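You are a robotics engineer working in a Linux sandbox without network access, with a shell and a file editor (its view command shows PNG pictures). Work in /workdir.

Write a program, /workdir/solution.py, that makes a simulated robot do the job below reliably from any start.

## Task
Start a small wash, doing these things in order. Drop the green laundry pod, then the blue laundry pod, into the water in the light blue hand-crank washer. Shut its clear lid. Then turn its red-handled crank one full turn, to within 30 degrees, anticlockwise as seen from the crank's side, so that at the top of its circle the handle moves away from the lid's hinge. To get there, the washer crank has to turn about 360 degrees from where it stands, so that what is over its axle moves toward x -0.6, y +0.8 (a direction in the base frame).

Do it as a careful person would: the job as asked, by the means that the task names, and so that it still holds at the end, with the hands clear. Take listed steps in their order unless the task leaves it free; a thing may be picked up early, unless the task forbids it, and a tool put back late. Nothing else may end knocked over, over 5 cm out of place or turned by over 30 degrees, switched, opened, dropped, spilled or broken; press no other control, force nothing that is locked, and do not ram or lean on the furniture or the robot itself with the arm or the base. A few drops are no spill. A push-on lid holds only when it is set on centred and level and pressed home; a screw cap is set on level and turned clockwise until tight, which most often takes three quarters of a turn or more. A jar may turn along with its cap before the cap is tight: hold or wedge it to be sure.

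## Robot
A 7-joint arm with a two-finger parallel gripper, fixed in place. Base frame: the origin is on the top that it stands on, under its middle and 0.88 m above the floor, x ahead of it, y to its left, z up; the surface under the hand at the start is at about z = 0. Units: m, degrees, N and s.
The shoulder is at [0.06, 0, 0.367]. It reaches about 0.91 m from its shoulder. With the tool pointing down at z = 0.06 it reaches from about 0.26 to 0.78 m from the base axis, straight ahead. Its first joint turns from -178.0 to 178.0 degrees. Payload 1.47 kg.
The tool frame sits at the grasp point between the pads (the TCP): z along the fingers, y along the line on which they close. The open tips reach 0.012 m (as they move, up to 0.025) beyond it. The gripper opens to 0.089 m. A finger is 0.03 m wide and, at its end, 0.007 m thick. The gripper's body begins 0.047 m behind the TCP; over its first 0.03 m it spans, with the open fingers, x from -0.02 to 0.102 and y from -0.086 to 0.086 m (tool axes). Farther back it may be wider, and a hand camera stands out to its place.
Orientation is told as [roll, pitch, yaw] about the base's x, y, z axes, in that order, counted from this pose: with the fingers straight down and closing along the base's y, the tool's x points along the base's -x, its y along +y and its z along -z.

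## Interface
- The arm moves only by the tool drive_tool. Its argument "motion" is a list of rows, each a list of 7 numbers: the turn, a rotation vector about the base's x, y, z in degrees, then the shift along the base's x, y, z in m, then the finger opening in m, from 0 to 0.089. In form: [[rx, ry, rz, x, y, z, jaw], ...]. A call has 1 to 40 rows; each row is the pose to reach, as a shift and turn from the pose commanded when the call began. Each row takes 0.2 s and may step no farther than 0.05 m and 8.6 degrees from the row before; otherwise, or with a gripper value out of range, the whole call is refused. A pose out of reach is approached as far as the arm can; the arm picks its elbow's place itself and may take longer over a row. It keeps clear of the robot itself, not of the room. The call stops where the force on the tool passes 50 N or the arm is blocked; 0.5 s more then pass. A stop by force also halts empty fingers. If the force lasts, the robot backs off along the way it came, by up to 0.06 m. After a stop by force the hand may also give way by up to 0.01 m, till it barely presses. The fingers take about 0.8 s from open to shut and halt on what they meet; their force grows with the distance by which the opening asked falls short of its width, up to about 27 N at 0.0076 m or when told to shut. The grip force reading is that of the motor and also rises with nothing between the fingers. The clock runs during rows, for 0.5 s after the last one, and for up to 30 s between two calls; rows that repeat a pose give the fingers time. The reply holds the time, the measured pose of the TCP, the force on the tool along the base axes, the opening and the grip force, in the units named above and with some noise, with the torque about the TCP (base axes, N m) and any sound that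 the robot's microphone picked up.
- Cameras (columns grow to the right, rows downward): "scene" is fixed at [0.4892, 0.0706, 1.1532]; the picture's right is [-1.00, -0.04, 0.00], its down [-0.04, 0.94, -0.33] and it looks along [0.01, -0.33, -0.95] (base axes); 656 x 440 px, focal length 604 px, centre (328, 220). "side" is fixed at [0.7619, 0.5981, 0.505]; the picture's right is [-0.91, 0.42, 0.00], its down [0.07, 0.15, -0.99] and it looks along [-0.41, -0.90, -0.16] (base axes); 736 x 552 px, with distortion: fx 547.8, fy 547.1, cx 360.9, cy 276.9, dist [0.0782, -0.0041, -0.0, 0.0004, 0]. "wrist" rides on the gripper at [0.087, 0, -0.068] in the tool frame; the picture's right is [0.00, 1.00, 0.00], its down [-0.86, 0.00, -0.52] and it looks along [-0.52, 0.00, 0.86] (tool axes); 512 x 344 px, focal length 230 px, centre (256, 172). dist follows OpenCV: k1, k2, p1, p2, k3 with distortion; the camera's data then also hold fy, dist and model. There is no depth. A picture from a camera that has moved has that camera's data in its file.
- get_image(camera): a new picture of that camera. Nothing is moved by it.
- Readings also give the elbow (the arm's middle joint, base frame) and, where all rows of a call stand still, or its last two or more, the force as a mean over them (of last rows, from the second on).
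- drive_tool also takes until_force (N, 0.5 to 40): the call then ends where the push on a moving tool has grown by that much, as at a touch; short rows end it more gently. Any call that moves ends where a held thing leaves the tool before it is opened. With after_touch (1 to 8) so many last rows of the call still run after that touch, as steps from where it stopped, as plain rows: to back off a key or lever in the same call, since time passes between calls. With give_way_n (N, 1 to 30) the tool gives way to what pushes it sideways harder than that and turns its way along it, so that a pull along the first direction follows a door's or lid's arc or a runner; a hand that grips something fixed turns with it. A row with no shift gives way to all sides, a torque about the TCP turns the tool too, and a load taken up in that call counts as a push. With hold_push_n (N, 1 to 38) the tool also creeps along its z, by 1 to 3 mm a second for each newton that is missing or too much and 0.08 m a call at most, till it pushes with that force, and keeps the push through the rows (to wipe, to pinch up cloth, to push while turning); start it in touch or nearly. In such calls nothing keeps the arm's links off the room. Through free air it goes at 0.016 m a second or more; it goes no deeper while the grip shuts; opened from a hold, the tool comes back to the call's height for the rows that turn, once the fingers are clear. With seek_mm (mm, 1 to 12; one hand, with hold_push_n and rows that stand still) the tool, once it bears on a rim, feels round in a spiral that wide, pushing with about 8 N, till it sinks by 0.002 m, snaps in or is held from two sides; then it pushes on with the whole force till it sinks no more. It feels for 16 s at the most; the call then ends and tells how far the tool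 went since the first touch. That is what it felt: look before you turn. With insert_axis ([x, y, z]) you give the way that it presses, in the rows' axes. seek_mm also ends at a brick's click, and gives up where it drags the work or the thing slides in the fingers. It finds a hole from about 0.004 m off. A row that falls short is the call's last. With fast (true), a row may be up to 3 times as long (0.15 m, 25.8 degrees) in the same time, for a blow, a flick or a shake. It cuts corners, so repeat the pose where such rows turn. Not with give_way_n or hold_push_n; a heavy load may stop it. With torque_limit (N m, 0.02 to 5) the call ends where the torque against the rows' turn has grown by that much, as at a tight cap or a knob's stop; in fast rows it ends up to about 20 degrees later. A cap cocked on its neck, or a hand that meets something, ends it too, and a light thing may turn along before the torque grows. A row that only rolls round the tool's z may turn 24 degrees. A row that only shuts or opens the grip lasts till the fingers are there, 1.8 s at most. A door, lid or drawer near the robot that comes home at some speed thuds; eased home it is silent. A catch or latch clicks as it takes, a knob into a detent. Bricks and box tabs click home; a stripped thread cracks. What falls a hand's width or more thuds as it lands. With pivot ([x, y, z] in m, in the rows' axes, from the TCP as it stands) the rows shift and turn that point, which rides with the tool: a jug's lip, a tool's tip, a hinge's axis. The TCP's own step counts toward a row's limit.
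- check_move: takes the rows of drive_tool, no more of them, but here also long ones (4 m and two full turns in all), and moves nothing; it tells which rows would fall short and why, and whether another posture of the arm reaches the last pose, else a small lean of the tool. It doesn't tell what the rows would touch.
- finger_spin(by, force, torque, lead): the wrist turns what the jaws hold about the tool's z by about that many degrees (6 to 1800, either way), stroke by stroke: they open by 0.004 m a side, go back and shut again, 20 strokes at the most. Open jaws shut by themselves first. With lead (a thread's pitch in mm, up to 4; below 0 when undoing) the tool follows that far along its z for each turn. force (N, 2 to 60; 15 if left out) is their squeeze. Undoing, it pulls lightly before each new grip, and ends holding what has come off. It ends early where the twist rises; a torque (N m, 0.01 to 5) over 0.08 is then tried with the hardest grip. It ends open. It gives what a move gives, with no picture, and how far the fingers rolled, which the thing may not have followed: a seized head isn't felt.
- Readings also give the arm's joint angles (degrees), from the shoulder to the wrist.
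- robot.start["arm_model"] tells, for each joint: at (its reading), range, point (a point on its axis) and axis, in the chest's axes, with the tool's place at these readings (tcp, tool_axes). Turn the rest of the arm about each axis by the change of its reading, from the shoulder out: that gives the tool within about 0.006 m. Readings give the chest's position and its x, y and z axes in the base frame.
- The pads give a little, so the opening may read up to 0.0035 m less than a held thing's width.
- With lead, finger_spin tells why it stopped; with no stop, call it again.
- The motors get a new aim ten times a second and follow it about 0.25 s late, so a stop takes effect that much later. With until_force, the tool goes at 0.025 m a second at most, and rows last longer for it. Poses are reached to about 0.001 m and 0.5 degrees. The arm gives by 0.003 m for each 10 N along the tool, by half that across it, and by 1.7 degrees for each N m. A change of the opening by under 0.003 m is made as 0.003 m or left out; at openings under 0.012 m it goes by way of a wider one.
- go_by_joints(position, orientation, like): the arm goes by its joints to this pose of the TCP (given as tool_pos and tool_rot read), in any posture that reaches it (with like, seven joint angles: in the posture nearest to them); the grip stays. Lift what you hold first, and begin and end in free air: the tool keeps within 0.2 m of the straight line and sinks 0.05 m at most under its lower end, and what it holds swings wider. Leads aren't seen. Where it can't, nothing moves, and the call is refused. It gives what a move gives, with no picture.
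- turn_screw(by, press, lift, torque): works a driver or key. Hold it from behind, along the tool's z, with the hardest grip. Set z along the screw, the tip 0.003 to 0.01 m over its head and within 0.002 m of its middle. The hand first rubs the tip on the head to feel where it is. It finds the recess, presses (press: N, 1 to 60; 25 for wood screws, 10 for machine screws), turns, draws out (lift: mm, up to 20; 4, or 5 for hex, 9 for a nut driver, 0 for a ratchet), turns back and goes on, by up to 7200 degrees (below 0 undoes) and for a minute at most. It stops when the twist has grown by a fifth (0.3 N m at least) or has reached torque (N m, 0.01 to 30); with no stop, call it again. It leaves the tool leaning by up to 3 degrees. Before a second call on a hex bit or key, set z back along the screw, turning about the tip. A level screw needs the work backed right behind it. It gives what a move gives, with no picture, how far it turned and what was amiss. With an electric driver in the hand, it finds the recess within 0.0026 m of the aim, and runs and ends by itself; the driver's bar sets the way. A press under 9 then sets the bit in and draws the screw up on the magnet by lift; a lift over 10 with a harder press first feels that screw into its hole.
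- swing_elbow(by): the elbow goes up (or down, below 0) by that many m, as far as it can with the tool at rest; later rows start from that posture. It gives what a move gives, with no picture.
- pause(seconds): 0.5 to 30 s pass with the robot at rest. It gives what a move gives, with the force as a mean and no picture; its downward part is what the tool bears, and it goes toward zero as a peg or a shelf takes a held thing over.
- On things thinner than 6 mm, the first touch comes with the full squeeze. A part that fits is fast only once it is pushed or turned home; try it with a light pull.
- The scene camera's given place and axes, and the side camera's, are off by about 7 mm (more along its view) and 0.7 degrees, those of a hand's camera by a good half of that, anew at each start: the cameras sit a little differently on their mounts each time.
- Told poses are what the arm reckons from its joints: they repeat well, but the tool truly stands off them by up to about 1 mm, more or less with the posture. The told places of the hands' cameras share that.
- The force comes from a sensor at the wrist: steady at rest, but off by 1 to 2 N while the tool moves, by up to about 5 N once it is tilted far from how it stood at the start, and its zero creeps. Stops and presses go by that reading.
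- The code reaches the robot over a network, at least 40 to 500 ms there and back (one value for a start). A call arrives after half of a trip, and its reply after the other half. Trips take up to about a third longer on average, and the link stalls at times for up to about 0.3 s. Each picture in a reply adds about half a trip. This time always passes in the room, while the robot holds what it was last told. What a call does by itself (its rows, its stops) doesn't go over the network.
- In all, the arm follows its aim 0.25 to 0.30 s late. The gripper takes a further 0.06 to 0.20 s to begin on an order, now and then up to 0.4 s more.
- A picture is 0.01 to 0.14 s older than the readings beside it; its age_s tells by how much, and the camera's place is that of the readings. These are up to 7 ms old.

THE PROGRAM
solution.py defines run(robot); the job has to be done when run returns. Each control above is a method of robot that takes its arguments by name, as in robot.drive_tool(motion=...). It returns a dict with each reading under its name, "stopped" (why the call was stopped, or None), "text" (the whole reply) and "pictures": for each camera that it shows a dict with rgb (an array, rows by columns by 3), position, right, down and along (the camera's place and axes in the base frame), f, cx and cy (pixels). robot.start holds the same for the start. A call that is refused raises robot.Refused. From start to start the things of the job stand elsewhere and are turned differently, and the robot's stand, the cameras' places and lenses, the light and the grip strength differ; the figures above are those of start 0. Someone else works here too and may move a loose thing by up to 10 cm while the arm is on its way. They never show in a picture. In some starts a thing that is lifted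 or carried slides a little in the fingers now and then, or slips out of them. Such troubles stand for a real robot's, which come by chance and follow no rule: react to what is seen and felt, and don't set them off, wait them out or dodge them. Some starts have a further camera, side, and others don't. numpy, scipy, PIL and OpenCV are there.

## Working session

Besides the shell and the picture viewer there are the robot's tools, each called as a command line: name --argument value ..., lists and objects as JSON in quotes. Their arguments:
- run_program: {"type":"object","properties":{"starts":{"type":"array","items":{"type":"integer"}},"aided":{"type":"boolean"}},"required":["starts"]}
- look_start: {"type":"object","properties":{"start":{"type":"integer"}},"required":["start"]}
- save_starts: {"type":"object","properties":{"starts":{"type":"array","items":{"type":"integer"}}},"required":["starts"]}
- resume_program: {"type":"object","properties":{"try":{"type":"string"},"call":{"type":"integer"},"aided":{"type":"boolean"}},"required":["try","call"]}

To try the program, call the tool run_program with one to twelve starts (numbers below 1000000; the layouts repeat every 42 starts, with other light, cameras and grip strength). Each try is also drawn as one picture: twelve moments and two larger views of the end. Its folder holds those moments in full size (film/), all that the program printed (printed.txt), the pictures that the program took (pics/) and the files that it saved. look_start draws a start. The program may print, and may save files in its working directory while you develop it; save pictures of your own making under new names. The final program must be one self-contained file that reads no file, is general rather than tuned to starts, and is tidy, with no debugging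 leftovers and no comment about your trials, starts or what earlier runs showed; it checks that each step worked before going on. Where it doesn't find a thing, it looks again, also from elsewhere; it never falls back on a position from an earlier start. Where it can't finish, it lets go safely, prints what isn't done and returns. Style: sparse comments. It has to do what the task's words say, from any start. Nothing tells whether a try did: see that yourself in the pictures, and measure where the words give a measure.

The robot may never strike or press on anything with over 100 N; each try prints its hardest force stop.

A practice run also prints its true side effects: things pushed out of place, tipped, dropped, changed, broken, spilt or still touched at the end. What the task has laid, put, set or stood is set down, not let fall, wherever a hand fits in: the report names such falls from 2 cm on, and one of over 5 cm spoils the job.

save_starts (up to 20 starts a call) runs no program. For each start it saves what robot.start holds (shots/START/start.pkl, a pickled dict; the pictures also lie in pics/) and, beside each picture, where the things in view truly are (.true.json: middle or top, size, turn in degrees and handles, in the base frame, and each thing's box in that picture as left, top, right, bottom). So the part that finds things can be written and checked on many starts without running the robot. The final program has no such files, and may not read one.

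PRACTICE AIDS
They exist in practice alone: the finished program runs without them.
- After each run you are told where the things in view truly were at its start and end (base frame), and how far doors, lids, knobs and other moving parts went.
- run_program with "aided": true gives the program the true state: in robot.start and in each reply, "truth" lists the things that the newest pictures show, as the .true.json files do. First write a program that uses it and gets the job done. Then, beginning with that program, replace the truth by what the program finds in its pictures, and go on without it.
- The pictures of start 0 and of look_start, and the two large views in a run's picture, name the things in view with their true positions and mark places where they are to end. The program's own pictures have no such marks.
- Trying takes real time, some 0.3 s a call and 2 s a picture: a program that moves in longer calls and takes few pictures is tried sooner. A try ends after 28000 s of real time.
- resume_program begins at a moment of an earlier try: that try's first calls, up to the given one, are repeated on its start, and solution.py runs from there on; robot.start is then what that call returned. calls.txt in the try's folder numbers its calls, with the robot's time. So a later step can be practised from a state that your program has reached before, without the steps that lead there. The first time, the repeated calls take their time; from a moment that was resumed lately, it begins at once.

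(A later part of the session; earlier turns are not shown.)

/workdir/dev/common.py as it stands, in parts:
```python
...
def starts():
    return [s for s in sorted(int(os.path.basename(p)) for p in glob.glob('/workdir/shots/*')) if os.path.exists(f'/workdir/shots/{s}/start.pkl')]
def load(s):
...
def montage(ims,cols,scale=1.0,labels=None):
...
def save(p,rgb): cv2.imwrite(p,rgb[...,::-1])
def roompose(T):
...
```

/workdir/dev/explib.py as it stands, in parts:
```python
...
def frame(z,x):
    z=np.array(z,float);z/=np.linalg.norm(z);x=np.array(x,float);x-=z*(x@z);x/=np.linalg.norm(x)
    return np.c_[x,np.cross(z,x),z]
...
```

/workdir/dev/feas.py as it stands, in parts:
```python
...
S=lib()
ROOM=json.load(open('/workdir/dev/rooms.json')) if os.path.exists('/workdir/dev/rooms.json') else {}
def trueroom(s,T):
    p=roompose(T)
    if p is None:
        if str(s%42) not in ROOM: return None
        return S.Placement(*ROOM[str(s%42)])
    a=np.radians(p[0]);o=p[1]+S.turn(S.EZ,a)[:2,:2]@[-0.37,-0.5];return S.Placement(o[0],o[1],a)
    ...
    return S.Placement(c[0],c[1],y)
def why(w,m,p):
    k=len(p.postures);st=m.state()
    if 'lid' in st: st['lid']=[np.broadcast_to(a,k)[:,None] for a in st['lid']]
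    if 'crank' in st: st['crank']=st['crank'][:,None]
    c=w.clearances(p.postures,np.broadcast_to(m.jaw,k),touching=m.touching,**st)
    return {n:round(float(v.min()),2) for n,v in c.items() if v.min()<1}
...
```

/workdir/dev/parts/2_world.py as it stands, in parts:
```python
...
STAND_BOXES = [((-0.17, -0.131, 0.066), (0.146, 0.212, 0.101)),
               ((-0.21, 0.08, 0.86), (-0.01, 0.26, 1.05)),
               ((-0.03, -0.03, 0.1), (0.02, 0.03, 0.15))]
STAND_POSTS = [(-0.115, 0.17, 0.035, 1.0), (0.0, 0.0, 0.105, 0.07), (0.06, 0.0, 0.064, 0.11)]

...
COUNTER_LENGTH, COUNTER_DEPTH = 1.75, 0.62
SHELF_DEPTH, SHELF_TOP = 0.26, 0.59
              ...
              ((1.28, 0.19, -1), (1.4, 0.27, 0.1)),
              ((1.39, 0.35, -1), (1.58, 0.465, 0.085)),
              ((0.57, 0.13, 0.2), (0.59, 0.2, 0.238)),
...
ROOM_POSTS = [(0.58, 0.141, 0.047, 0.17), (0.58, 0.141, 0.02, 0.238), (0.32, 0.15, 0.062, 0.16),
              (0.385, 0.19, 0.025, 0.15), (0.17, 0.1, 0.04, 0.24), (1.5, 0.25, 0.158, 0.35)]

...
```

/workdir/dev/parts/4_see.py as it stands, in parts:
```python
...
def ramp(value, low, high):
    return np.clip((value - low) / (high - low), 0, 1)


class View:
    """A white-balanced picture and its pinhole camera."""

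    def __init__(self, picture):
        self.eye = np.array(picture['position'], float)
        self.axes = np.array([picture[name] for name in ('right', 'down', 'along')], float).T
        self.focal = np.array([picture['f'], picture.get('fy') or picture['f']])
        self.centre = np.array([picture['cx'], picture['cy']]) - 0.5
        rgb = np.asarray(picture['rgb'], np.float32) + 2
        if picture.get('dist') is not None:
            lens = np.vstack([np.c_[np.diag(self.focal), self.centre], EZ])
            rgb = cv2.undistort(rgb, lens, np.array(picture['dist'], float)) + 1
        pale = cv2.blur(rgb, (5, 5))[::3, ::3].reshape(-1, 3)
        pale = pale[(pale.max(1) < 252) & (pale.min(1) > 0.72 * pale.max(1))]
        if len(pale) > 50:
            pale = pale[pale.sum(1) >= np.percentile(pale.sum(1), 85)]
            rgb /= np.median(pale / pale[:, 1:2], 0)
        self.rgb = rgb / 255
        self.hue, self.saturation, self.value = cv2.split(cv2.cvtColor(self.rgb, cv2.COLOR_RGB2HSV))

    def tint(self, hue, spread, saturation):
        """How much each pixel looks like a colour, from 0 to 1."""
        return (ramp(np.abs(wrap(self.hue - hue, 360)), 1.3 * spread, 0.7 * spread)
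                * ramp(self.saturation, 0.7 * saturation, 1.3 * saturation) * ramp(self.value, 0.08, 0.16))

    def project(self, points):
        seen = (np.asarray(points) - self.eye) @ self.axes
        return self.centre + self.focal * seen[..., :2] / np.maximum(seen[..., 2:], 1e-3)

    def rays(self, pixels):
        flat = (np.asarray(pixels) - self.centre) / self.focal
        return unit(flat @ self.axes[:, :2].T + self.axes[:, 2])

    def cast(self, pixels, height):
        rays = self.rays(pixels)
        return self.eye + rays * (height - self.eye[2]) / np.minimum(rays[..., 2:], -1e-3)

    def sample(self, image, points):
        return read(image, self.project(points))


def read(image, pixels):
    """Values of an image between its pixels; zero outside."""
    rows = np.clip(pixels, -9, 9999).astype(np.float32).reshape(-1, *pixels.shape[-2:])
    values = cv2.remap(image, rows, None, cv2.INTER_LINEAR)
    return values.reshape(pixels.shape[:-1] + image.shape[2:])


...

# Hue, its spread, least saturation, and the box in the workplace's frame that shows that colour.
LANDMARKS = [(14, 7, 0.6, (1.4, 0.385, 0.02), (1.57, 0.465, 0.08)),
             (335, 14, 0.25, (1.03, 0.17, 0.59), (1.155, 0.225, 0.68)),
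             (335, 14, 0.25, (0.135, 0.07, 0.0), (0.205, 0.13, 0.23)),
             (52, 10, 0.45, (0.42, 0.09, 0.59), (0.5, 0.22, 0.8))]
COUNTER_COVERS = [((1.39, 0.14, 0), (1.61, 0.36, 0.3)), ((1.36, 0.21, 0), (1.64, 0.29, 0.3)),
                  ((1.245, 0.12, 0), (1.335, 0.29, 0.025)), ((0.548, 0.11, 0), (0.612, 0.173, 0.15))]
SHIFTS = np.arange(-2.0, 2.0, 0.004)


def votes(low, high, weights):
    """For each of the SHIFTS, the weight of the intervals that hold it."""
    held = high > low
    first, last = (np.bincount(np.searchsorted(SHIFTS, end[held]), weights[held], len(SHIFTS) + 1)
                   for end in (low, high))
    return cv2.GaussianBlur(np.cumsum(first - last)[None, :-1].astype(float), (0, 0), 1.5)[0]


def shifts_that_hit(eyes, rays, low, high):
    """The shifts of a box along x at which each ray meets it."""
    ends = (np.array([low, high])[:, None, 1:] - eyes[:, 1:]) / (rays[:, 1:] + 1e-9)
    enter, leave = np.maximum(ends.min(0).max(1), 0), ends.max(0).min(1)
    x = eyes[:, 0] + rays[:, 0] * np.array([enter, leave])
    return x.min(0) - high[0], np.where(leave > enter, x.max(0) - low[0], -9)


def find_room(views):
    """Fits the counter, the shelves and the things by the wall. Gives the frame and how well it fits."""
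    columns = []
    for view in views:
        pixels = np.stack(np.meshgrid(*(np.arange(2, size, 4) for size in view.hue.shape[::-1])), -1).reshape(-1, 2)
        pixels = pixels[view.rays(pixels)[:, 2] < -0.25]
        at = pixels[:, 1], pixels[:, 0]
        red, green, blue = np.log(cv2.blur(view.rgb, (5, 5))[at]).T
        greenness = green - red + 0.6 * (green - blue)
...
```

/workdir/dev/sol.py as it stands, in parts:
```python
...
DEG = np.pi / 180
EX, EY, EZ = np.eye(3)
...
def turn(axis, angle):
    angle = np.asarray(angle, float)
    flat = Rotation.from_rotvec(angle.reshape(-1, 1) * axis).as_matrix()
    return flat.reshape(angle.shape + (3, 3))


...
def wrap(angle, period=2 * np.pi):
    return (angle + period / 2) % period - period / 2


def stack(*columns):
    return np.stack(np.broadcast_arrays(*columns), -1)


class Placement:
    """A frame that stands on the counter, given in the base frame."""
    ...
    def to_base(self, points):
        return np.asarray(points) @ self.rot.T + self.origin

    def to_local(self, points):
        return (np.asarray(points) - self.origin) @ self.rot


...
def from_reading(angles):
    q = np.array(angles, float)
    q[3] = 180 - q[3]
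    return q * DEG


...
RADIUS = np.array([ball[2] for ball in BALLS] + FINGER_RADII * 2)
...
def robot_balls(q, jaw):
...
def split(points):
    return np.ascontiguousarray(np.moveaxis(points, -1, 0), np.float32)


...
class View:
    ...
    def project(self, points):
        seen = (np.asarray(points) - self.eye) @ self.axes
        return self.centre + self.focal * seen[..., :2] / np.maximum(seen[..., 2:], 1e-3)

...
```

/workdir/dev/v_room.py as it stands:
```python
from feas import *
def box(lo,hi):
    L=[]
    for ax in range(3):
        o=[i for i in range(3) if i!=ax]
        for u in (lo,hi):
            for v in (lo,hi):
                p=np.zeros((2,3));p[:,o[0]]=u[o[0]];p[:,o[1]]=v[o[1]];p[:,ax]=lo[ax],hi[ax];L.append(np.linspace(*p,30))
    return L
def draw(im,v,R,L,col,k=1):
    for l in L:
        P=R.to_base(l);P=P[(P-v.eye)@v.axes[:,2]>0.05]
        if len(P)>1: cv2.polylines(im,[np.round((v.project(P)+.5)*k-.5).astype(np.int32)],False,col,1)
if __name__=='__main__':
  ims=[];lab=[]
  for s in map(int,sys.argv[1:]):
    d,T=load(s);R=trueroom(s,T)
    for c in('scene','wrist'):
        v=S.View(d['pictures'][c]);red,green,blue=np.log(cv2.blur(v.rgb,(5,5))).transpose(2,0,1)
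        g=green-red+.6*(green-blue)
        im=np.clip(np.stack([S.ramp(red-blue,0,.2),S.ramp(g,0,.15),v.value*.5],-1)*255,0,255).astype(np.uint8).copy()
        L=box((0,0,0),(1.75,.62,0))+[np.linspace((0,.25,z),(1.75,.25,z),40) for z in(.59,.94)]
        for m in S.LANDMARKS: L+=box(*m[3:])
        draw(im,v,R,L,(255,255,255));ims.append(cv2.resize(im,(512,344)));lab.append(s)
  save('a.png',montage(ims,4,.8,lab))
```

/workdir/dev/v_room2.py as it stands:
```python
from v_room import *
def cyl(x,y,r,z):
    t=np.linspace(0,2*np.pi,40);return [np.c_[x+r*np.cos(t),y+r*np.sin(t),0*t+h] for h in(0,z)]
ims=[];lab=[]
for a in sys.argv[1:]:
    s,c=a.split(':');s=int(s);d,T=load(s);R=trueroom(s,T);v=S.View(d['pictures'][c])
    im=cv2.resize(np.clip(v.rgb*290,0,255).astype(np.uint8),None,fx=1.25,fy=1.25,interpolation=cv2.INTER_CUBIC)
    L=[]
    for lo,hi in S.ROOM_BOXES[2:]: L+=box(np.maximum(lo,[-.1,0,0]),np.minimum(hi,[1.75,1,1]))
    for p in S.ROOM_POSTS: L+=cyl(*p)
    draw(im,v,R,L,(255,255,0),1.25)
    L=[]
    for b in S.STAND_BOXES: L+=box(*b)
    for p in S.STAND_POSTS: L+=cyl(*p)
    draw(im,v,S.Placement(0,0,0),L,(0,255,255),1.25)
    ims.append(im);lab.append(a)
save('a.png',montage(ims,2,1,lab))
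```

View /workdir/dev/a.png

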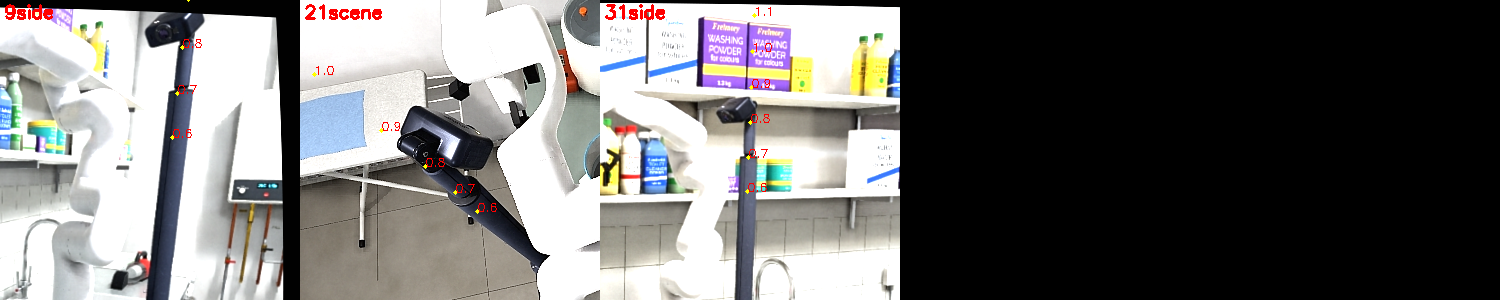

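```bash
cd /workdir/dev; python - <<'E'
import re
p='parts/2_world.py';s=open(p).read()
s=s.replace("((-0.21, 0.08, 0.86), (-0.01, 0.26, 1.05))","((-0.16, 0.07, 0.78), (0.0, 0.24, 0.88))").replace("(-0.115, 0.17, 0.035, 1.0)","(-0.115, 0.17, 0.033, 0.86)")
s=s.replace("((1.39, 0.35, -1), (1.58, 0.465, 0.085))","((1.39, 0.35, -1), (1.56, 0.46, 0.07))").replace("(1.5, 0.25, 0.158, 0.35)","(1.5, 0.25, 0.152, 0.33)")
open(p,'w').write(s)
p='parts/4_see.py';s=open(p).read()
a=s.index("# Hue, its spread");b=s.index("def votes")
s=s[:a]+'''# Hue, its spread, least saturation, and the box in the workplace's frame that shows that colour.
LANDMARKS = [(14, 7, 0.6, (1.405, 0.39, 0.0), (1.545, 0.455, 0.055)),
             (335, 14, 0.25, (1.032, 0.17, 0.59), (1.152, 0.22, 0.68)),
             (335, 14, 0.25, (0.14, 0.07, 0.0), (0.2, 0.13, 0.19)),
             (52, 10, 0.45, (0.42, 0.09, 0.59), (0.5, 0.22, 0.8))]
COUNTER_COVERS = [((1.39, 0.14, 0), (1.61, 0.36, 0.25)), ((0.548, 0.11, 0), (0.612, 0.173, 0.15))]
SHIFTS = np.arange(-2.0, 2.0, 0.004)


'''+s[b:]
a=s.index("def find_room")
s=s[:a]+'''def room_clues(view):
    """Rays of a picture, how much each speaks for the counter, and the landmarks' colours on it."""
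    pixels = np.stack(np.meshgrid(*(np.arange(2, size, 4) for size in view.hue.shape[::-1])), -1).reshape(-1, 2)
    pixels = pixels[view.rays(pixels)[:, 2] < -0.25]
    at = pixels[:, 1], pixels[:, 0]
    red, green, blue = np.log(cv2.blur(view.rgb, (5, 5))[at]).T
    greenness = green - red + 0.6 * (green - blue)
    plain = (green > np.log(0.17)) & (view.saturation[at] < 0.3)
    floor = ramp(red - blue, 0.05, 0.1)
    weight = plain * (ramp(greenness, 0.04, 0.08) - ramp(greenness, 0.06, 0.02) * (0.6 + 0.4 * floor))
    tints = np.stack([view.tint(*mark[:3])[at] for mark in LANDMARKS], 1)
    return np.tile(view.eye, (len(pixels), 1)), view.rays(pixels), weight * view.trust, tints * view.trust


def find_room(views):
    """Fits the counter, the shelves and the things by the wall. Gives the frame and how well it fits."""
    eyes, rays, weight, tints = (np.concatenate(column) for column in zip(*map(room_clues, views)))
    counter, *shelves = (np.where(eyes[:, 2:] > z, eyes + rays * (z - eyes[:, 2:]) / rays[:, 2:], np.nan)
                         for z in (0.0, 0.567, SHELF_TOP, 0.93))
    depths = [0.25, 0.25, np.where(weight > 0, 0.2, 0.26)]

    def across(yaw):
        outward = turn(EZ, yaw)[:, 1]
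        front = counter @ outward - COUNTER_DEPTH
        hidden = np.fmin.reduce([counter @ outward] + [hit @ outward - depth for hit, depth in zip(shelves, depths)])
        score = votes(front, hidden, weight)
        best = np.argmax(np.where((SHIFTS < 0) & (SHIFTS > -COUNTER_DEPTH), score, -np.inf))
        return score[best], SHIFTS[best], (front < SHIFTS[best]) & (SHIFTS[best] < hidden)

    def along(yaw):
        _, wall, on_counter = across(yaw)
        rot = turn(EZ, yaw)
        local = eyes @ rot - wall * EY, rays @ rot
        x = counter @ rot[:, 0]
        score = votes(x - COUNTER_LENGTH, x, weight * on_counter)
        for box in COUNTER_COVERS:
            score -= 0.5 * votes(*shifts_that_hit(*local, *box), weight * on_counter)
        for tint, (*_, low, high) in zip(tints.T, LANDMARKS):
            in_sight = ~on_counter if low[2] > 0 else on_counter
            score += votes(*shifts_that_hit(*local, low, high), 5 * tint * in_sight - 2 * np.maximum(weight, 0))
        best = np.argmax(np.where((SHIFTS < 0) & (SHIFTS > -COUNTER_LENGTH), score, -np.inf))
        return score[best], Placement(*rot[:2, :2] @ [SHIFTS[best], wall], yaw)

    def sharpest(yaws):
        return yaws[np.argmax([across(yaw)[0] for yaw in yaws])]

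    rough = sharpest(np.arange(0, 360, 2) * DEG)
    fits = [along(sharpest(rough + flip + np.arange(-4, 4, 0.25) * DEG)) for flip in (0, np.pi)]
    score, room = max(fits, key=lambda fit: fit[0])
    return room, score / max(weight[weight > 0].sum(), 1)
'''
s=s.replace("    def __init__(self, picture):\n        self.eye","    def __init__(self, picture, on_hand):\n        self.on_hand, self.trust = on_hand, 1.0 if on_hand else 0.25\n        self.eye")
open(p,'w').write(s)
E
cat > t_room.py <<'E'
from feas import *
E=[]
for s in (list(map(int,sys.argv[1:])) or starts()):
    d,T=load(s);t0=time.time()
    V=[S.View(d['pictures'][c],c=='wrist') for c in('scene','wrist')]
    R,q=S.find_room(V);Rt=trueroom(s,T)
    e=np.array([(Rt.to_local(R.to_base(x))-x)[:2]*1000 for x in np.array([[.5,.26,0],[1.2,.26,0]])]);E.append(e)
    print(s,np.round(e).astype(int).ravel()[[0,1,3]],'%.2f'%q,end='; ')
E=np.array(E);print('\n',E.mean(0).round(),E.std(0).round(),np.abs(E).max(0).round())
E
sed -i "s/S.View(d\['pictures'\]\[c\])/S.View(d['pictures'][c],c=='wrist')/" v_room.py v_room2.py
OMP_NUM_THREADS=1 python t_room.py
```

```text
0 [-11  -1  -4] 0.94; 1 [  5 -14  -5] 0.80; 2 [ 2 -4 -4] 0.88; 3 [-2  0  0] 0.92; 4 [ -2 -11   4] 0.92; 5 [ 3 -7 -4] 0.89; 7 [14 -1  5] 0.83; 9 [ 11 -16 -19] 1.02; 10 [13  3  0] 0.91; 11 [-19 -36  -8] 0.89; 12 [-8 -4 -4] 0.92; 13 [-4 -7 -1] 0.83; 14 [-5 -3  0] 0.92; 15 [ 4 -7  6] 0.97; 16 [3 1 4] 1.02; 17 [11 48 39] 0.86; 18 [-13 -11  -2] 0.76; 19 [ -1 -18  -6] 0.86; 20 [ 13 -14  -5] 0.88; 21 [-1 -9 -3] 0.86; 22 [ 7  6 -3] 0.95; 23 [-4  3 -3] 0.90; 24 [-1 17 20] 0.86; 25 [ -3 -12 -12] 0.84; 26 [ 0 -9 -3] 1.02; 27 [  1 -10   8] 0.75; 29 [-1 -3  0] 0.95; 30 [ 709 -143  191] 0.27; 31 [  0 -13   2] 0.86; 32 [-3  7  4] 0.98; 33 [-6  0  0] 0.88; 34 [4 7 1] 0.91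; 35 [12  0 -6] 0.98; 36 [ 3 -3  0] 0.89; 37 [ 1 11  2] 0.88; 38 [ -7 -18  -9] 0.96; 39 [-1 -3  0] 1.03; 40 [ 2 -8 -8] 0.83; 
 [[ 19.  -8.]
 [-16.   5.]] [[114.  26.]
 [ 97.  32.]] [[709. 143.]
 [606. 191.]]
```

```bash
cd /workdir/dev; python - <<'E'
import json,numpy as np
r=json.load(open('rooms.json'))
def P(x,y,a):
    a=np.radians(a);o=-np.array([[np.cos(a),-np.sin(a)],[np.sin(a),np.cos(a)]])@[x,y];return [o[0],o[1],a]
r['17']=P(.37,.5,-45)
json.dump(r,open('rooms.json','w'))
p='parts/4_see.py';s=open(p).read()
s=s.replace("        pale = cv2.blur(rgb, (5, 5))[::3, ::3].reshape(-1, 3)\n        pale = pale[(pale.max(1) < 252) & (pale.min(1) > 0.72 * pale.max(1))]",
"        smooth = cv2.blur(rgb, (5, 5))\n        self.burnt = smooth.max(2) > 235\n        pale = smooth[::3, ::3][~self.burnt[::3, ::3]]\n        pale = pale[pale.min(1) > 0.72 * pale.max(1)]")
s=s.replace("(view.saturation[at] < 0.3)","(view.saturation[at] < 0.3) & ~view.burnt[at]")
open(p,'w').write(s)
E
OMP_NUM_THREADS=1 python t_room.py
```

```text
0 [-11  -1  -4] 0.95; 1 [  5 -14  -5] 0.82; 2 [ 2 -4 -4] 0.89; 3 [-6  0  0] 0.94; 4 [ -2 -11   4] 0.92; 5 [ 3 -7 -4] 0.89; 7 [13  2  5] 0.83; 9 [ 11 -16 -19] 1.03; 10 [11  1  4] 0.92; 11 [ -6 -32 -11] 0.89; 12 [-8 -4 -4] 0.94; 13 [-4 -7 -1] 0.86; 14 [-5 -3  0] 0.94; 15 [  5 -10   5] 1.01; 16 [3 1 4] 1.03; 17 [  7  -2 -11] 0.85; 18 [-12 -15  -3] 0.77; 19 [ -3 -14  -5] 0.86; 20 [ 17 -14  -5] 0.89; 21 [ 2 -4 -1] 0.86; 22 [ 7  6 -3] 0.95; 23 [-4  3 -3] 0.91; 24 [ 0 13 19] 0.90; 25 [ -3 -12 -12] 0.88; 26 [ 0 -9 -3] 1.03; 27 [ -2 -24   9] 0.82; 29 [-1 -3  0] 0.97; 30 [143 336 -68] 0.29; 31 [  3 -10   2] 0.87; 32 [-3  7  4] 0.98; 33 [-6  0  0] 0.88; 34 [4 7 1] 0.93; 35 [ 9 -4 -7] 0.99; 36 [ 3 -3  0] 0.94; 37 [-2  7  1] 0.90; 38 [ -7 -18  -9] 0.97; 39 [-1 -3  0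] 1.04; 40 [  3 -11  -8] 0.83; 
 [[ 4.  3.]
 [ 1. -4.]] [[24. 55.]
 [ 7. 13.]] [[143. 336.]
 [ 17.  68.]]
```

save_starts --starts '[42,43,44,45,46,47,49,51,52,53,54,55,56,57,58,59,60,61,62,63]'

```text
shots/42: start.pkl, pics/000_scene.true.json, pics/000_wrist.true.json, pics/000_side.true.json
shots/43: start.pkl, pics/000_scene.true.json, pics/000_wrist.true.json, pics/000_side.true.json
shots/44: start.pkl, pics/000_scene.true.json, pics/000_wrist.true.json, pics/000_side.true.json
shots/45: start.pkl, pics/000_scene.true.json, pics/000_wrist.true.json, pics/000_side.true.json
shots/46: start.pkl, pics/000_scene.true.json, pics/000_wrist.true.json, pics/000_side.true.json
shots/47: start.pkl, pics/000_scene.true.json, pics/000_wrist.true.json, pics/000_side.true.json
shots/49: start.pkl, pics/000_scene.true.json, pics/000_wrist.true.json, pics/000_side.true.json
shots/51: start.pkl, pics/000_scene.true.json, pics/000_wrist.true.json, pics/000_side.true.json
shots/52: start.pkl, pics/000_scene.true.json, pics/000_wrist.true.json, pics/000_side.true.json
shots/53: start.pkl, pics/000_scene.true.json, pics/000_wrist.true.json, pics/000_side.true.json
shots/54: start.pkl, pics/000_scene.true.json, pics/000_wrist.true.json, pics/000_side.true.json
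shots/55: start.pkl, pics/000_scene.true.json, pics/000_wrist.true.json, pics/000_side.true.json
shots/56: start.pkl, pics/000_scene.true.json, pics/000_wrist.true.json, pics/000_side.true.json
shots/57: start.pkl, pics/000_scene.true.json, pics/000_wrist.true.json, pics/000_side.true.json
shots/58: start.pkl, pics/000_scene.true.json, pics/000_wrist.true.json, pics/000_side.true.json
shots/59: start.pkl, pics/000_scene.true.json, pics/000_wrist.true.json, pics/000_side.true.json
shots/60: start.pkl, pics/000_scene.true.json, pics/000_wrist.true.json, pics/000_side.true.json
shots/61: start.pkl, pics/000_scene.true.json, pics/000_wrist.true.json, pics/000_side.true.json
shots/62: start.pkl, pics/000_scene.true.json, pics/000_wrist.true.json, pics/000_side.true.json
shots/63: start.pkl, pics/000_scene.true.json, pics/000_wrist.true.json, pics/000_side.true.json
```

save_starts --starts '[64,65,66,67,68,69,71,72,73,74,75,76,77,78,79,80,81,82,91,95]'

```text
shots/64: start.pkl, pics/000_scene.true.json, pics/000_wrist.true.json, pics/000_side.true.json
shots/65: start.pkl, pics/000_scene.true.json, pics/000_wrist.true.json, pics/000_side.true.json
shots/66: start.pkl, pics/000_scene.true.json, pics/000_wrist.true.json, pics/000_side.true.json
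shots/67: start.pkl, pics/000_scene.true.json, pics/000_wrist.true.json, pics/000_side.true.json
shots/68: start.pkl, pics/000_scene.true.json, pics/000_wrist.true.json, pics/000_side.true.json
shots/69: start.pkl, pics/000_scene.true.json, pics/000_wrist.true.json, pics/000_side.true.json
shots/71: start.pkl, pics/000_scene.true.json, pics/000_wrist.true.json, pics/000_side.true.json
shots/72: start.pkl, pics/000_scene.true.json, pics/000_wrist.true.json, pics/000_side.true.json
shots/73: start.pkl, pics/000_scene.true.json, pics/000_wrist.true.json, pics/000_side.true.json
shots/74: start.pkl, pics/000_scene.true.json, pics/000_wrist.true.json, pics/000_side.true.json
shots/75: start.pkl, pics/000_scene.true.json, pics/000_wrist.true.json, pics/000_side.true.json
shots/76: start.pkl, pics/000_scene.true.json, pics/000_wrist.true.json, pics/000_side.true.json
shots/77: start.pkl, pics/000_scene.true.json, pics/000_wrist.true.json, pics/000_side.true.json
shots/78: start.pkl, pics/000_scene.true.json, pics/000_wrist.true.json, pics/000_side.true.json
shots/79: start.pkl, pics/000_scene.true.json, pics/000_wrist.true.json, pics/000_side.true.json
shots/80: start.pkl, pics/000_scene.true.json, pics/000_wrist.true.json, pics/000_side.true.json
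shots/81: start.pkl, pics/000_scene.true.json, pics/000_wrist.true.json, pics/000_side.true.json
shots/82: start.pkl, pics/000_scene.true.json, pics/000_wrist.true.json, pics/000_side.true.json
shots/91: start.pkl, pics/000_scene.true.json, pics/000_wrist.true.json, pics/000_side.true.json
shots/95: start.pkl, pics/000_scene.true.json, pics/000_wrist.true.json, pics/000_side.true.json
```

```bash
cd /workdir/dev; python - <<'E'
p='parts/4_see.py';s=open(p).read()
s=s.replace("""    floor = ramp(red - blue, 0.05, 0.1)
    weight = plain * (ramp(greenness, 0.04, 0.08) - ramp(greenness, 0.06, 0.02) * (0.6 + 0.4 * floor))
""","""    levels = (255 * ramp(greenness[plain], -0.08, 0.14)).astype(np.uint8)
    divide = np.clip(cv2.threshold(levels, 0, 1, cv2.THRESH_OTSU)[0] / 255 * 0.22 - 0.08, 0.0, 0.07)
    floor = ramp(red - blue, 0.05, 0.1)
    weight = plain * np.clip((greenness - divide) / 0.025, -0.7 - 0.3 * floor, 1)
""")
open(p,'w').write(s)
E
OMP_NUM_THREADS=1 python t_room.py
```

```text
0 [-11  -1  -4] 0.93; 1 [  8 -11  -5] 0.84; 2 [ 2 -4 -4] 0.88; 3 [-6  0  0] 0.92; 4 [ -2 -11   4] 0.92; 5 [ 2 -4 -4] 0.88; 7 [14 -1  5] 0.81; 9 [ 10 -19 -13] 1.04; 10 [10  4  4] 0.92; 11 [  0 -36 -11] 0.84; 12 [-8 -4 -4] 0.92; 13 [-8 -7 -1] 0.82; 14 [-9 -3  0] 0.93; 15 [ 7 -7  2] 1.01; 16 [3 1 4] 1.00; 17 [ 13  -9 -12] 0.81; 18 [ -9 -22  -4] 0.76; 19 [ -7 -14  -5] 0.86; 20 [ 13 -14  -5] 0.86; 21 [ 2 -4 -1] 0.82; 22 [ 7  6 -3] 0.95; 23 [-8  3 -3] 0.88; 24 [-2 10 22] 0.87; 25 [ -5 -28 -12] 0.87; 26 [-4 -9 -3] 1.03; 27 [-1 -5  7] 0.93; 29 [-2  0  0] 0.96; 30 [  0 -19   8] 0.85; 31 [  0 -13   2] 0.84; 32 [-5  5  8] 0.96; 33 [-6  0  0] 0.85; 34 [0 7 1] 0.90; 35 [ 9 -4 -7] 0.97; 36 [ 3 -3  0] 0.91; 37 [-2  7  1] 0.89; 38 [ -7 -18  -9] 0.96; 39 [-1 -3  0] 1.05; 40 [ 11 -11  -8] 0.86; 42 [-10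  -4  -4] 0.92; Traceback (most recent call last):
  File "/workdir/dev/t_room.py", line 7, in <module>
    e=np.array([(Rt.to_local(R.to_base(x))-x)[:2]*1000 for x in np.array([[.5,.26,0],[1.2,.26,0]])]);E.append(e)
                 ^^^^^^^^^^^
AttributeError: 'NoneType' object has no attribute 'to_local'
```

```bash
cd /workdir/dev; python - <<'E'
s=open('feas.py').read()
s=s.replace("    p=roompose(T)\n","    p=roompose(T) or roompose(load(s%42)[1])\n")
open('feas.py','w').write(s)
E
OMP_NUM_THREADS=1 python t_room.py $(seq 42 47) 49 $(seq 51 69) $(seq 71 82) 91 95
python - <<'E'
from common import *
for a,b in((0,42),(12,54),(11,53),(11,95),(7,91)):
    for s in(a,b):
        d,T=load(s);print(s,d['joint angles'],T['washer crank']['pivot'],[p['centre'][:2] for p in T['pods']],np.round(d['pictures']['scene']['position'],2))
E
```

```text
42 [-10  -4  -4] 0.92; 43 [-3 26 -4] 0.89; 44 [-22   0   0] 0.90; 45 [-10  -8  -8] 0.96; 46 [-2  2  2] 0.91; 47 [17  7  4] 0.96; 49 [-18 -13  -7] 0.92; 51 [-12 -10  11] 1.06; 52 [-9 -3  0] 0.90; 53 [14 -8 -8] 0.88; 54 [-2 15  9] 0.98; 55 [-8 15  9] 0.95; 56 [-14 -14  -2] 0.97; 57 [-15  -8  -5] 0.98; 58 [3 1 4] 0.83; 59 [-10   8   8] 0.94; 60 [-8  8  8] 1.00; 61 [-11   7   4] 0.83; 62 [ -1 -11  -8] 0.93; 63 [-4 -1  5] 0.84; 64 [-9 -3  0] 0.89; 65 [ -1 -20   5] 0.98; 66 [5 7 4] 0.94; 67 [588 174  20] 0.67; 68 [-10   2   2] 1.00; 69 [-2 -2  7] 0.95; 71 [  3 -18  -6] 0.94; 72 [ -2 -93   4] 0.90; 73 [-26   0   0] 0.80; 74 [ 33 -36   1] 0.91; 75 [ 1 -1 -4] 0.90; 76 [  2 -12 -12] 1.03; 77 [-18   0   0] 0.88; 78 [  1 -10  -1] 0.72; 79 [ 31  -8 -12] 0.89; 80 [-17 -10   6] 0.84; 81 [-12  11   5] 0.86; 82 [ -9 -11  -8] 0.95; 91 [-4  2  2] 0.92; 95 [-5  1  4] 0.85; 
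 [[ 11.  -0.]
 [-24.   1.]] [[ 93.  33.]
 [124.   7.]] [[588. 174.]
 [795.  20.]]
0 [53.8, -36.6, -24.3, 99.7, -15.6, 113.6, -152.5] [0.444, -0.239, 0.15] [[0.336, -0.144], [0.231, -0.2]] [0.49 0.07 1.15]
42 [53.8, -36.6, -24.3, 99.7, -15.5, 113.6, -152.5] [0.444, -0.239, 0.15] [[0.336, -0.144], [0.231, -0.2]] [ 0.39 -0.01  1.17]
12 [-49.0, -9.9, 17.9, 82.6, 3.1, 106.9, 149.5] [0.737, -0.215, 0.15] [[0.247, 0.026], [0.267, -0.095]] [0.34 0.08 1.24]
54 [-92.0, -42.5, 31.6, 89.8, 25.7, 125.4, 128.0] [0.737, -0.215, 0.15] [[0.247, 0.026], [0.267, -0.095]] [0.63 0.14 1.19]
11 [44.9, -11.4, -7.3, 74.6, -1.6, 116.8, -142.9] [0.387, 0.016, 0.15] [[0.234, 0.065], [0.275, -0.204]] [ 0.29 -0.12  1.17]
53 [-33.2, -32.6, 15.3, 100.3, 8.8, 111.2, 163.0] [0.387, 0.016, 0.15] [[0.234, 0.065], [0.275, -0.204]] [ 0.24 -0.27  1.15]
11 [44.9, -11.4, -7.3, 74.6, -1.6, 116.8, -142.9] [0.387, 0.016, 0.15] [[0.234, 0.065], [0.275, -0.204]] [ 0.29 -0.12  1.17]
95 [64.0, -24.7, -20.2, 79.9, -9.9, 123.0, -140.0] [0.387, 0.016, 0.15] [[0.234, 0.065], [0.275, -0.204]] [ 0.13 -0.12  1.16]
7 [-35.6, -33.8, 18.3, 100.2, 10.9, 111.7, 163.9] [0.698, 0.057, 0.15] [[0.279, -0.112], [0.374, 0.123]] [ 0.36 -0.22  1.19]
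91 [78.4, -25.4, -37.3, 87.0, -16.4, 112.7, -142.7] [0.698, 0.057, 0.15] [[0.279, -0.112], [0.374, 0.123]] [0.37 0.28 1.15]
```

```bash
cd /workdir/dev; cat > v_room3.py <<'E'
from v_room import *
ims=[];lab=[]
for s in map(int,sys.argv[1:]):
    d,T=load(s);Rt=trueroom(s,T);V=[S.View(d['pictures'][c],c=='wrist') for c in('scene','wrist')];R,q=S.find_room(V)
    for v in V:
        e,r,w,t=S.room_clues(v);w=w/v.trust;uv=np.round(v.project(e+r)).astype(int)
        a=np.clip(v.rgb*255,0,255).astype(np.uint8);im=a//3
        for (x,y),k in zip(uv,w): im[y-2:y+2,x-2:x+2]+=np.uint8([max(-k,0)*150,max(k,0)*150,0])
        L=box((0,0,0),(1.75,.62,0))+[np.linspace((0,.25,z),(1.75,.25,z),40) for z in(.59,)]+box(*S.LANDMARKS[0][3:])
        draw(im,v,Rt,L,(255,255,255));draw(im,v,R,L,(0,128,255));ims+=[cv2.resize(a,(512,344)),cv2.resize(im,(512,344))];lab+=[s,s]
save('a.png',montage(ims,4,.8,lab))
E
python v_room3.py 67 72 74 43
```

```text
(no output)
```

View /workdir/dev/a.png

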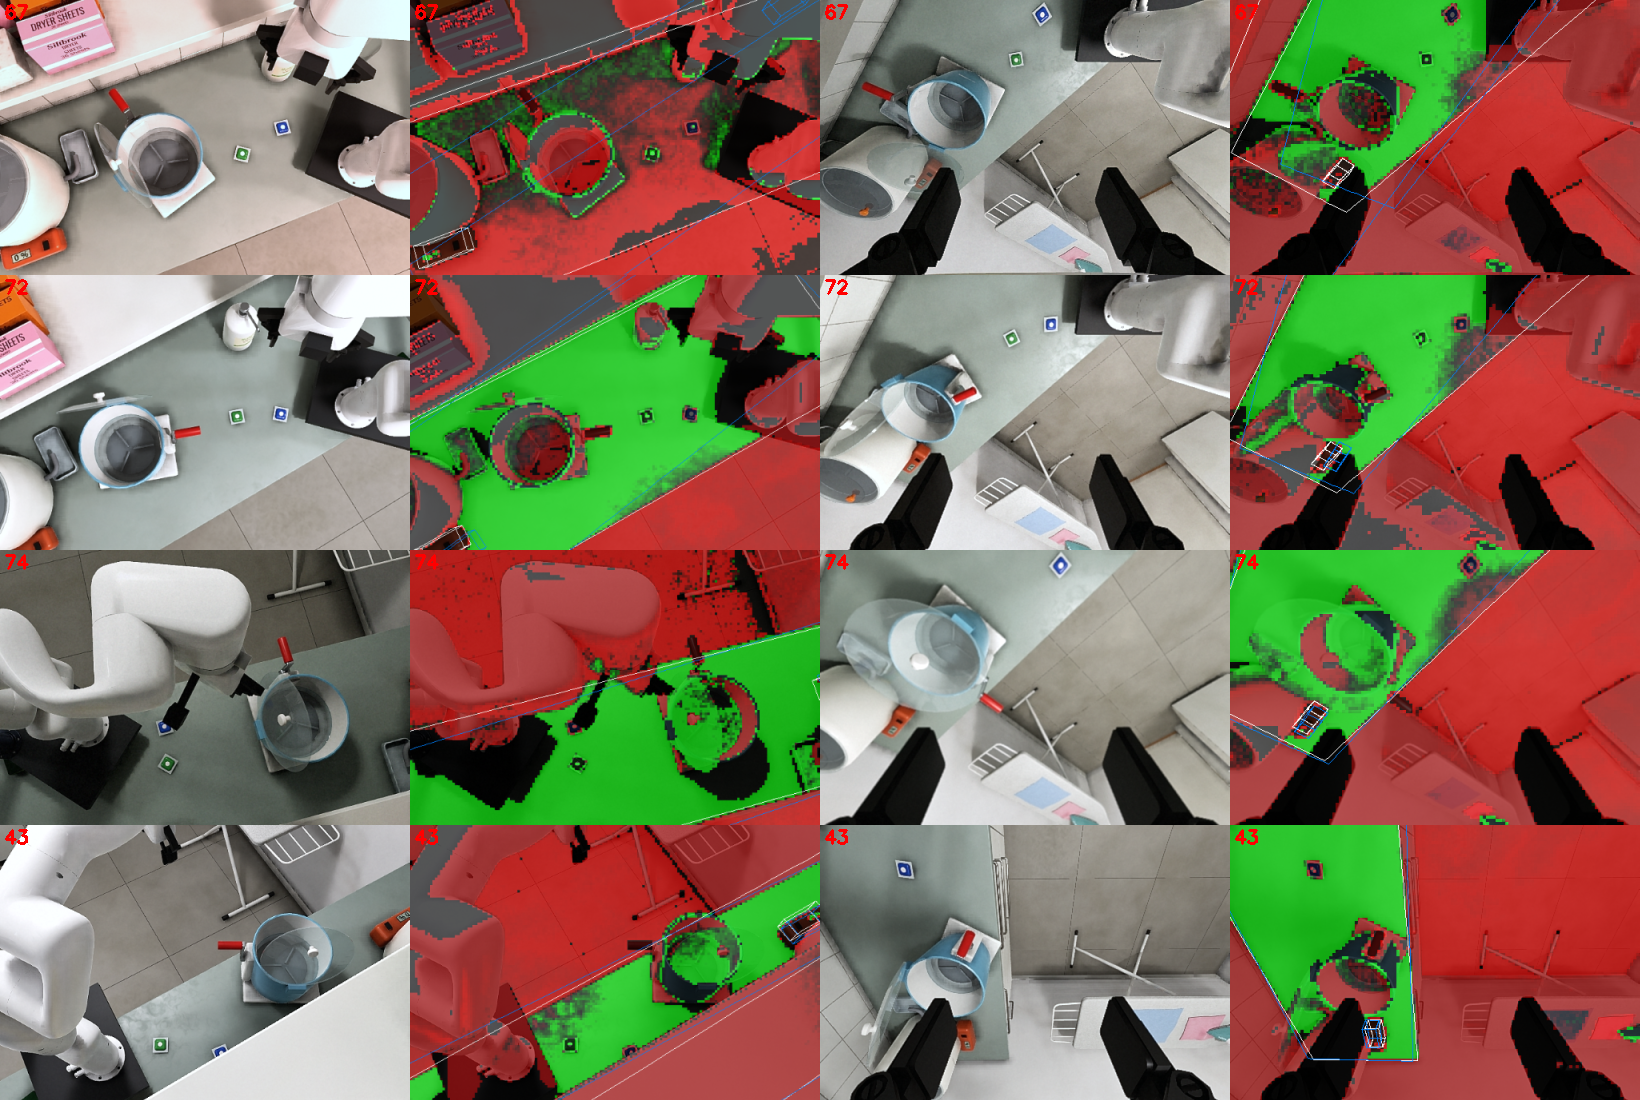

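```bash
cd /workdir/dev; python - <<'E'
p='parts/4_see.py';s=open(p).read()
s=s.replace("""    def __init__(self, picture, on_hand):
        self.on_hand, self.trust = on_hand, 1.0 if on_hand else 0.25
""","""    def __init__(self, picture, on_hand, q, jaw):
        self.on_hand, self.trust = on_hand, 1.0 if on_hand else 0.25
""")
s=s.replace("""cv2.COLOR_RGB2HSV))

""","""cv2.COLOR_RGB2HSV))
        self.open = self.past_robot(q, jaw)

    def past_robot(self, q, jaw):
        \"\"\"One where the robot does not hide the room, else zero.\"\"\"
        free = np.ones(self.hue.shape, np.float32)
        balls = robot_balls(q[None], jaw)[0]
        depths = (balls - self.eye) @ self.axes[:, 2]
        for pixel, depth, radius in zip(self.project(balls), depths, RADIUS):
            if depth > 2.5 * radius and np.abs(pixel).max() < 3000:
                size = self.focal[0] * (radius + (0.002 if self.on_hand else 0.012)) / depth
                cv2.circle(free, tuple(np.round(pixel).astype(int).tolist()), int(size), 0, -1)
        return free

""",1)
s=s.replace("""def room_clues(view):""","""def counter_likeness(view):
    \"\"\"The counter is a little greener than walls, floor and shelves, in warm light and in cool.\"\"\"
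    red, green, blue = cv2.split(np.log(cv2.GaussianBlur(view.rgb, (0, 0), 1.2)))
    plain = (green > np.log(0.13)) & (view.saturation < 0.3) & (view.open > 0)
    return green - red + 0.6 * (green - blue), plain


def room_clues(view):""")
a=s.index("    red, green, blue = np.log(cv2.blur(view.rgb, (5, 5))[at]).T");b=s.index("    tints = np.stack")
s=s[:a]+"""    greenness, plain = (image[at] for image in counter_likeness(view))
    plain &= ~view.burnt[at]
    levels = (250 * ramp(greenness[plain], -0.11, 0.14)).astype(np.uint8)
    divide = min(cv2.threshold(levels, 0, 1, cv2.THRESH_OTSU)[0] / 1000 - 0.11, 0.06)
    weight = plain * np.clip((greenness - divide) / 0.04, -0.7, 1)
"""+s[b:]
a=s.index("def find_room")
s=s[:a]+'''def fit_counter_edges(views, yaw, wall):
    """Sharpens the wall's direction and distance on the edges of the counter and of the shelf over it."""
    yaws, walls = np.meshgrid(yaw + np.arange(-9, 9, 0.25) * DEG, wall + np.arange(-0.1, 0.1, 0.004))
    score = np.zeros(yaws.shape)
    for view in views:
        greenness, plain = counter_likeness(view)
        image = np.dstack([np.clip(greenness, -0.15, 0.2), plain]).astype(np.float32)
        x = view.cast(view.centre, 0.0) @ turn(EZ, yaw)[:, 0] + np.arange(-0.8, 0.8, 0.025)
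        for y, z, inward in ((COUNTER_DEPTH, 0.0, -0.012), (0.0, 0.0, 0.016), (0.25, 0.578, 0.012)):
            if z > view.eye[2] - 0.2:
                continue
            inner, outer = (view.sample(image, stack(x, walls[..., None] + y + side, z)
                                        @ turn(EZ, -yaws)) for side in (inward, -inward))
            step = np.clip(inner[..., 0] - outer[..., 0], -0.06, 0.06) * (inner[..., 1] * outer[..., 1] > 0.9)
            score += view.trust * step.sum(-1)
    best = np.argmax(cv2.GaussianBlur(score, (0, 0), 1.5))
    return yaws.flat[best], walls.flat[best]


'''+s[a:]
a=s.index("    def across(yaw):")
s=s[:a]+'''    def in_sight(yaw):
        """For each ray, the places of the wall between which it would show the counter."""
        outward = turn(EZ, yaw)[:, 1]
        hidden = np.fmin.reduce([counter @ outward] + [hit @ outward - depth for hit, depth in zip(shelves, depths)])
        return counter @ outward - COUNTER_DEPTH, hidden

    def best_shift(score, span):
        best = np.argmax(np.where((SHIFTS < 0) & (SHIFTS > -span), score, -np.inf))
        return score[best], SHIFTS[best]

    def along(yaw, wall):
        rot = turn(EZ, yaw)
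        front, hidden = in_sight(yaw)
        on_counter = (front < wall) & (wall < hidden)
        local = eyes @ rot - wall * EY, rays @ rot
        x = counter @ rot[:, 0]
        score = votes(x - COUNTER_LENGTH, x, weight * on_counter)
        for box in COUNTER_COVERS:
            score -= 0.5 * votes(*shifts_that_hit(*local, *box), weight * on_counter)
        for tint, (*_, low, high) in zip(tints.T, LANDMARKS):
            shown = ~on_counter if low[2] > 0 else on_counter
            score += votes(*shifts_that_hit(*local, low, high), 5 * tint * shown - 2 * np.maximum(weight, 0))
        score, shift = best_shift(score, COUNTER_LENGTH)
        return score / max(weight[weight > 0].sum(), 1), Placement(*rot[:2, :2] @ [shift, wall], yaw)

    strips = sorted(((*best_shift(votes(*in_sight(yaw), weight), COUNTER_DEPTH), yaw)
                     for yaw in np.arange(0, 360, 2) * DEG), reverse=True)
    turned = next(strip for strip in strips if abs(wrap(strip[2] - strips[0][2])) > np.pi / 2)
    return max((along(*fit_counter_edges(views, yaw, wall)) for _, wall, yaw in (strips[0], turned)),
               key=lambda fit: fit[0])
'''
s=s.replace("Gives the frame and how well it fits.","Gives how well it fits, and the frame.")
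open(p,'w').write(s)
s=open('feas.py').read()
s=s.replace("def why(","def views(d,cams=('scene','wrist')): return [S.View(d['pictures'][c],c=='wrist',S.from_reading(d['joint angles']),d['opening']) for c in cams]\ndef why(")
open('feas.py','w').write(s)
for f in('t_room.py','v_room3.py'):
    s=open(f).read().replace("[S.View(d['pictures'][c],c=='wrist') for c in('scene','wrist')]","views(d)").replace("R,q=S.find_room","q,R=S.find_room");open(f,'w').write(s)
E
time OMP_NUM_THREADS=1 python t_room.py
```

```text
0 [-12  -3   3] 0.99; 1 [6 0 0] 0.91; 2 [ 4 15  9] 0.85; 3 [-7  7  4] 0.98; 4 [-3  5  2] 0.76; 5 [ 1 -1 -4] 0.91; 7 [11 10  7] 0.86; 9 [738 228  50] 0.33; 10 [10  8  8] 0.94; 11 [-27   8   4] 0.87; 12 [-8 -4 -4] 0.98; 13 [-6  0  0] 0.91; 14 [-7  3  0] 0.96; 15 [ 6 -3  3] 1.06; 16 [4 1 7] 1.03; 17 [ 9 -1 -4] 0.86; 18 [-15  -4  -1] 0.79; 19 [-8 -7 -1] 0.92; 20 [12  3 -3] 0.88; 21 [1 0 0] 0.96; 22 [4 7 1] 1.00; 23 [-5  5  8] 0.91; 24 [ 0 19 13] 0.93; 25 [-2  7 -2] 0.93; 26 [-1 -1  2] 1.10; 27 [3 5 2] 0.90; 29 [-12   9  15] 0.96; 30 [-1  4  7] 0.95; 31 [ 0  5 11] 0.82; 32 [-6  8  8] 1.06; 33 [-6  4  4] 0.93; 34 [0 7 1] 1.00; 35 [ 8  4 -2] 0.99; 36 [2 0 0] 0.98; 37 [-3  4  7] 0.93; 38 [ -4 -11  -5] 0.99; 39 [1 3 0] 1.08; 40 [ 8  3 -3] 0.89; 42 [-11   3   0] 0.95; 43 [0 1 7] 0.92; 44 [-21   4   8] 0.97; 45 [-12   3  -3] 1.01; 46 [-4  9  3] 0.94; 47 [17  7  4] 1.03; 49 [-13 -10 -13] 0.96; 51 [-6  7  1] 0.99; 52 [-10   0   0] 0.97; 53 [10  0  0] 0.90; 54 [-2 15  9] 1.03; 55 [-8 15  9] 0.98; 56 [686 143  82] 0.53; 57 [-13   0  -3] 1.05; 58 [6 4 4] 0.90; 59 [-9  5  8] 1.00; 60 [-10   5  11] 1.05; 61 [-11   7   4] 0.96; 62 [-2 -4 -4] 0.93; 63 [-4 -1  5] 0.94; 64 [-7  7  4] 0.95; 65 [-11  10  19] 0.85; 66 [ 1 11  8] 1.01; 67 [ -1 -32  -7] 0.99; 68 [-9  3  6] 1.04; 69 [5 1 7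] 0.98; 71 [ 2 -4 -4] 0.97; 72 [-5  1  4] 0.98; 73 [-28  11   5] 0.87; 74 [23  1  4] 0.93; 75 [5 3 0] 0.93; 76 [ 1 -5 -8] 1.04; 77 [-12  -4   2] 0.91; 78 [ 0  3 -3] 0.80; 79 [11  4  1] 0.91; 80 [-21   4   8] 0.87; 81 [-10   8   8] 0.90; 82 [-10  -4  -4] 0.97; 91 [-1  6  3] 0.98; 95 [-1  1  4] 0.90; 
 [[ 16.   8.]
 [-20.   4.]] [[113.  30.]
 [107.  12.]] [[738. 228.]
 [712.  82.]]
real	1m0.722s
user	0m59.257s
sys	0m5.363s
```

```bash
cd /workdir/dev; OMP_NUM_THREADS=1 python v_room3.py 9 56 11
```

```text
(no output)
```

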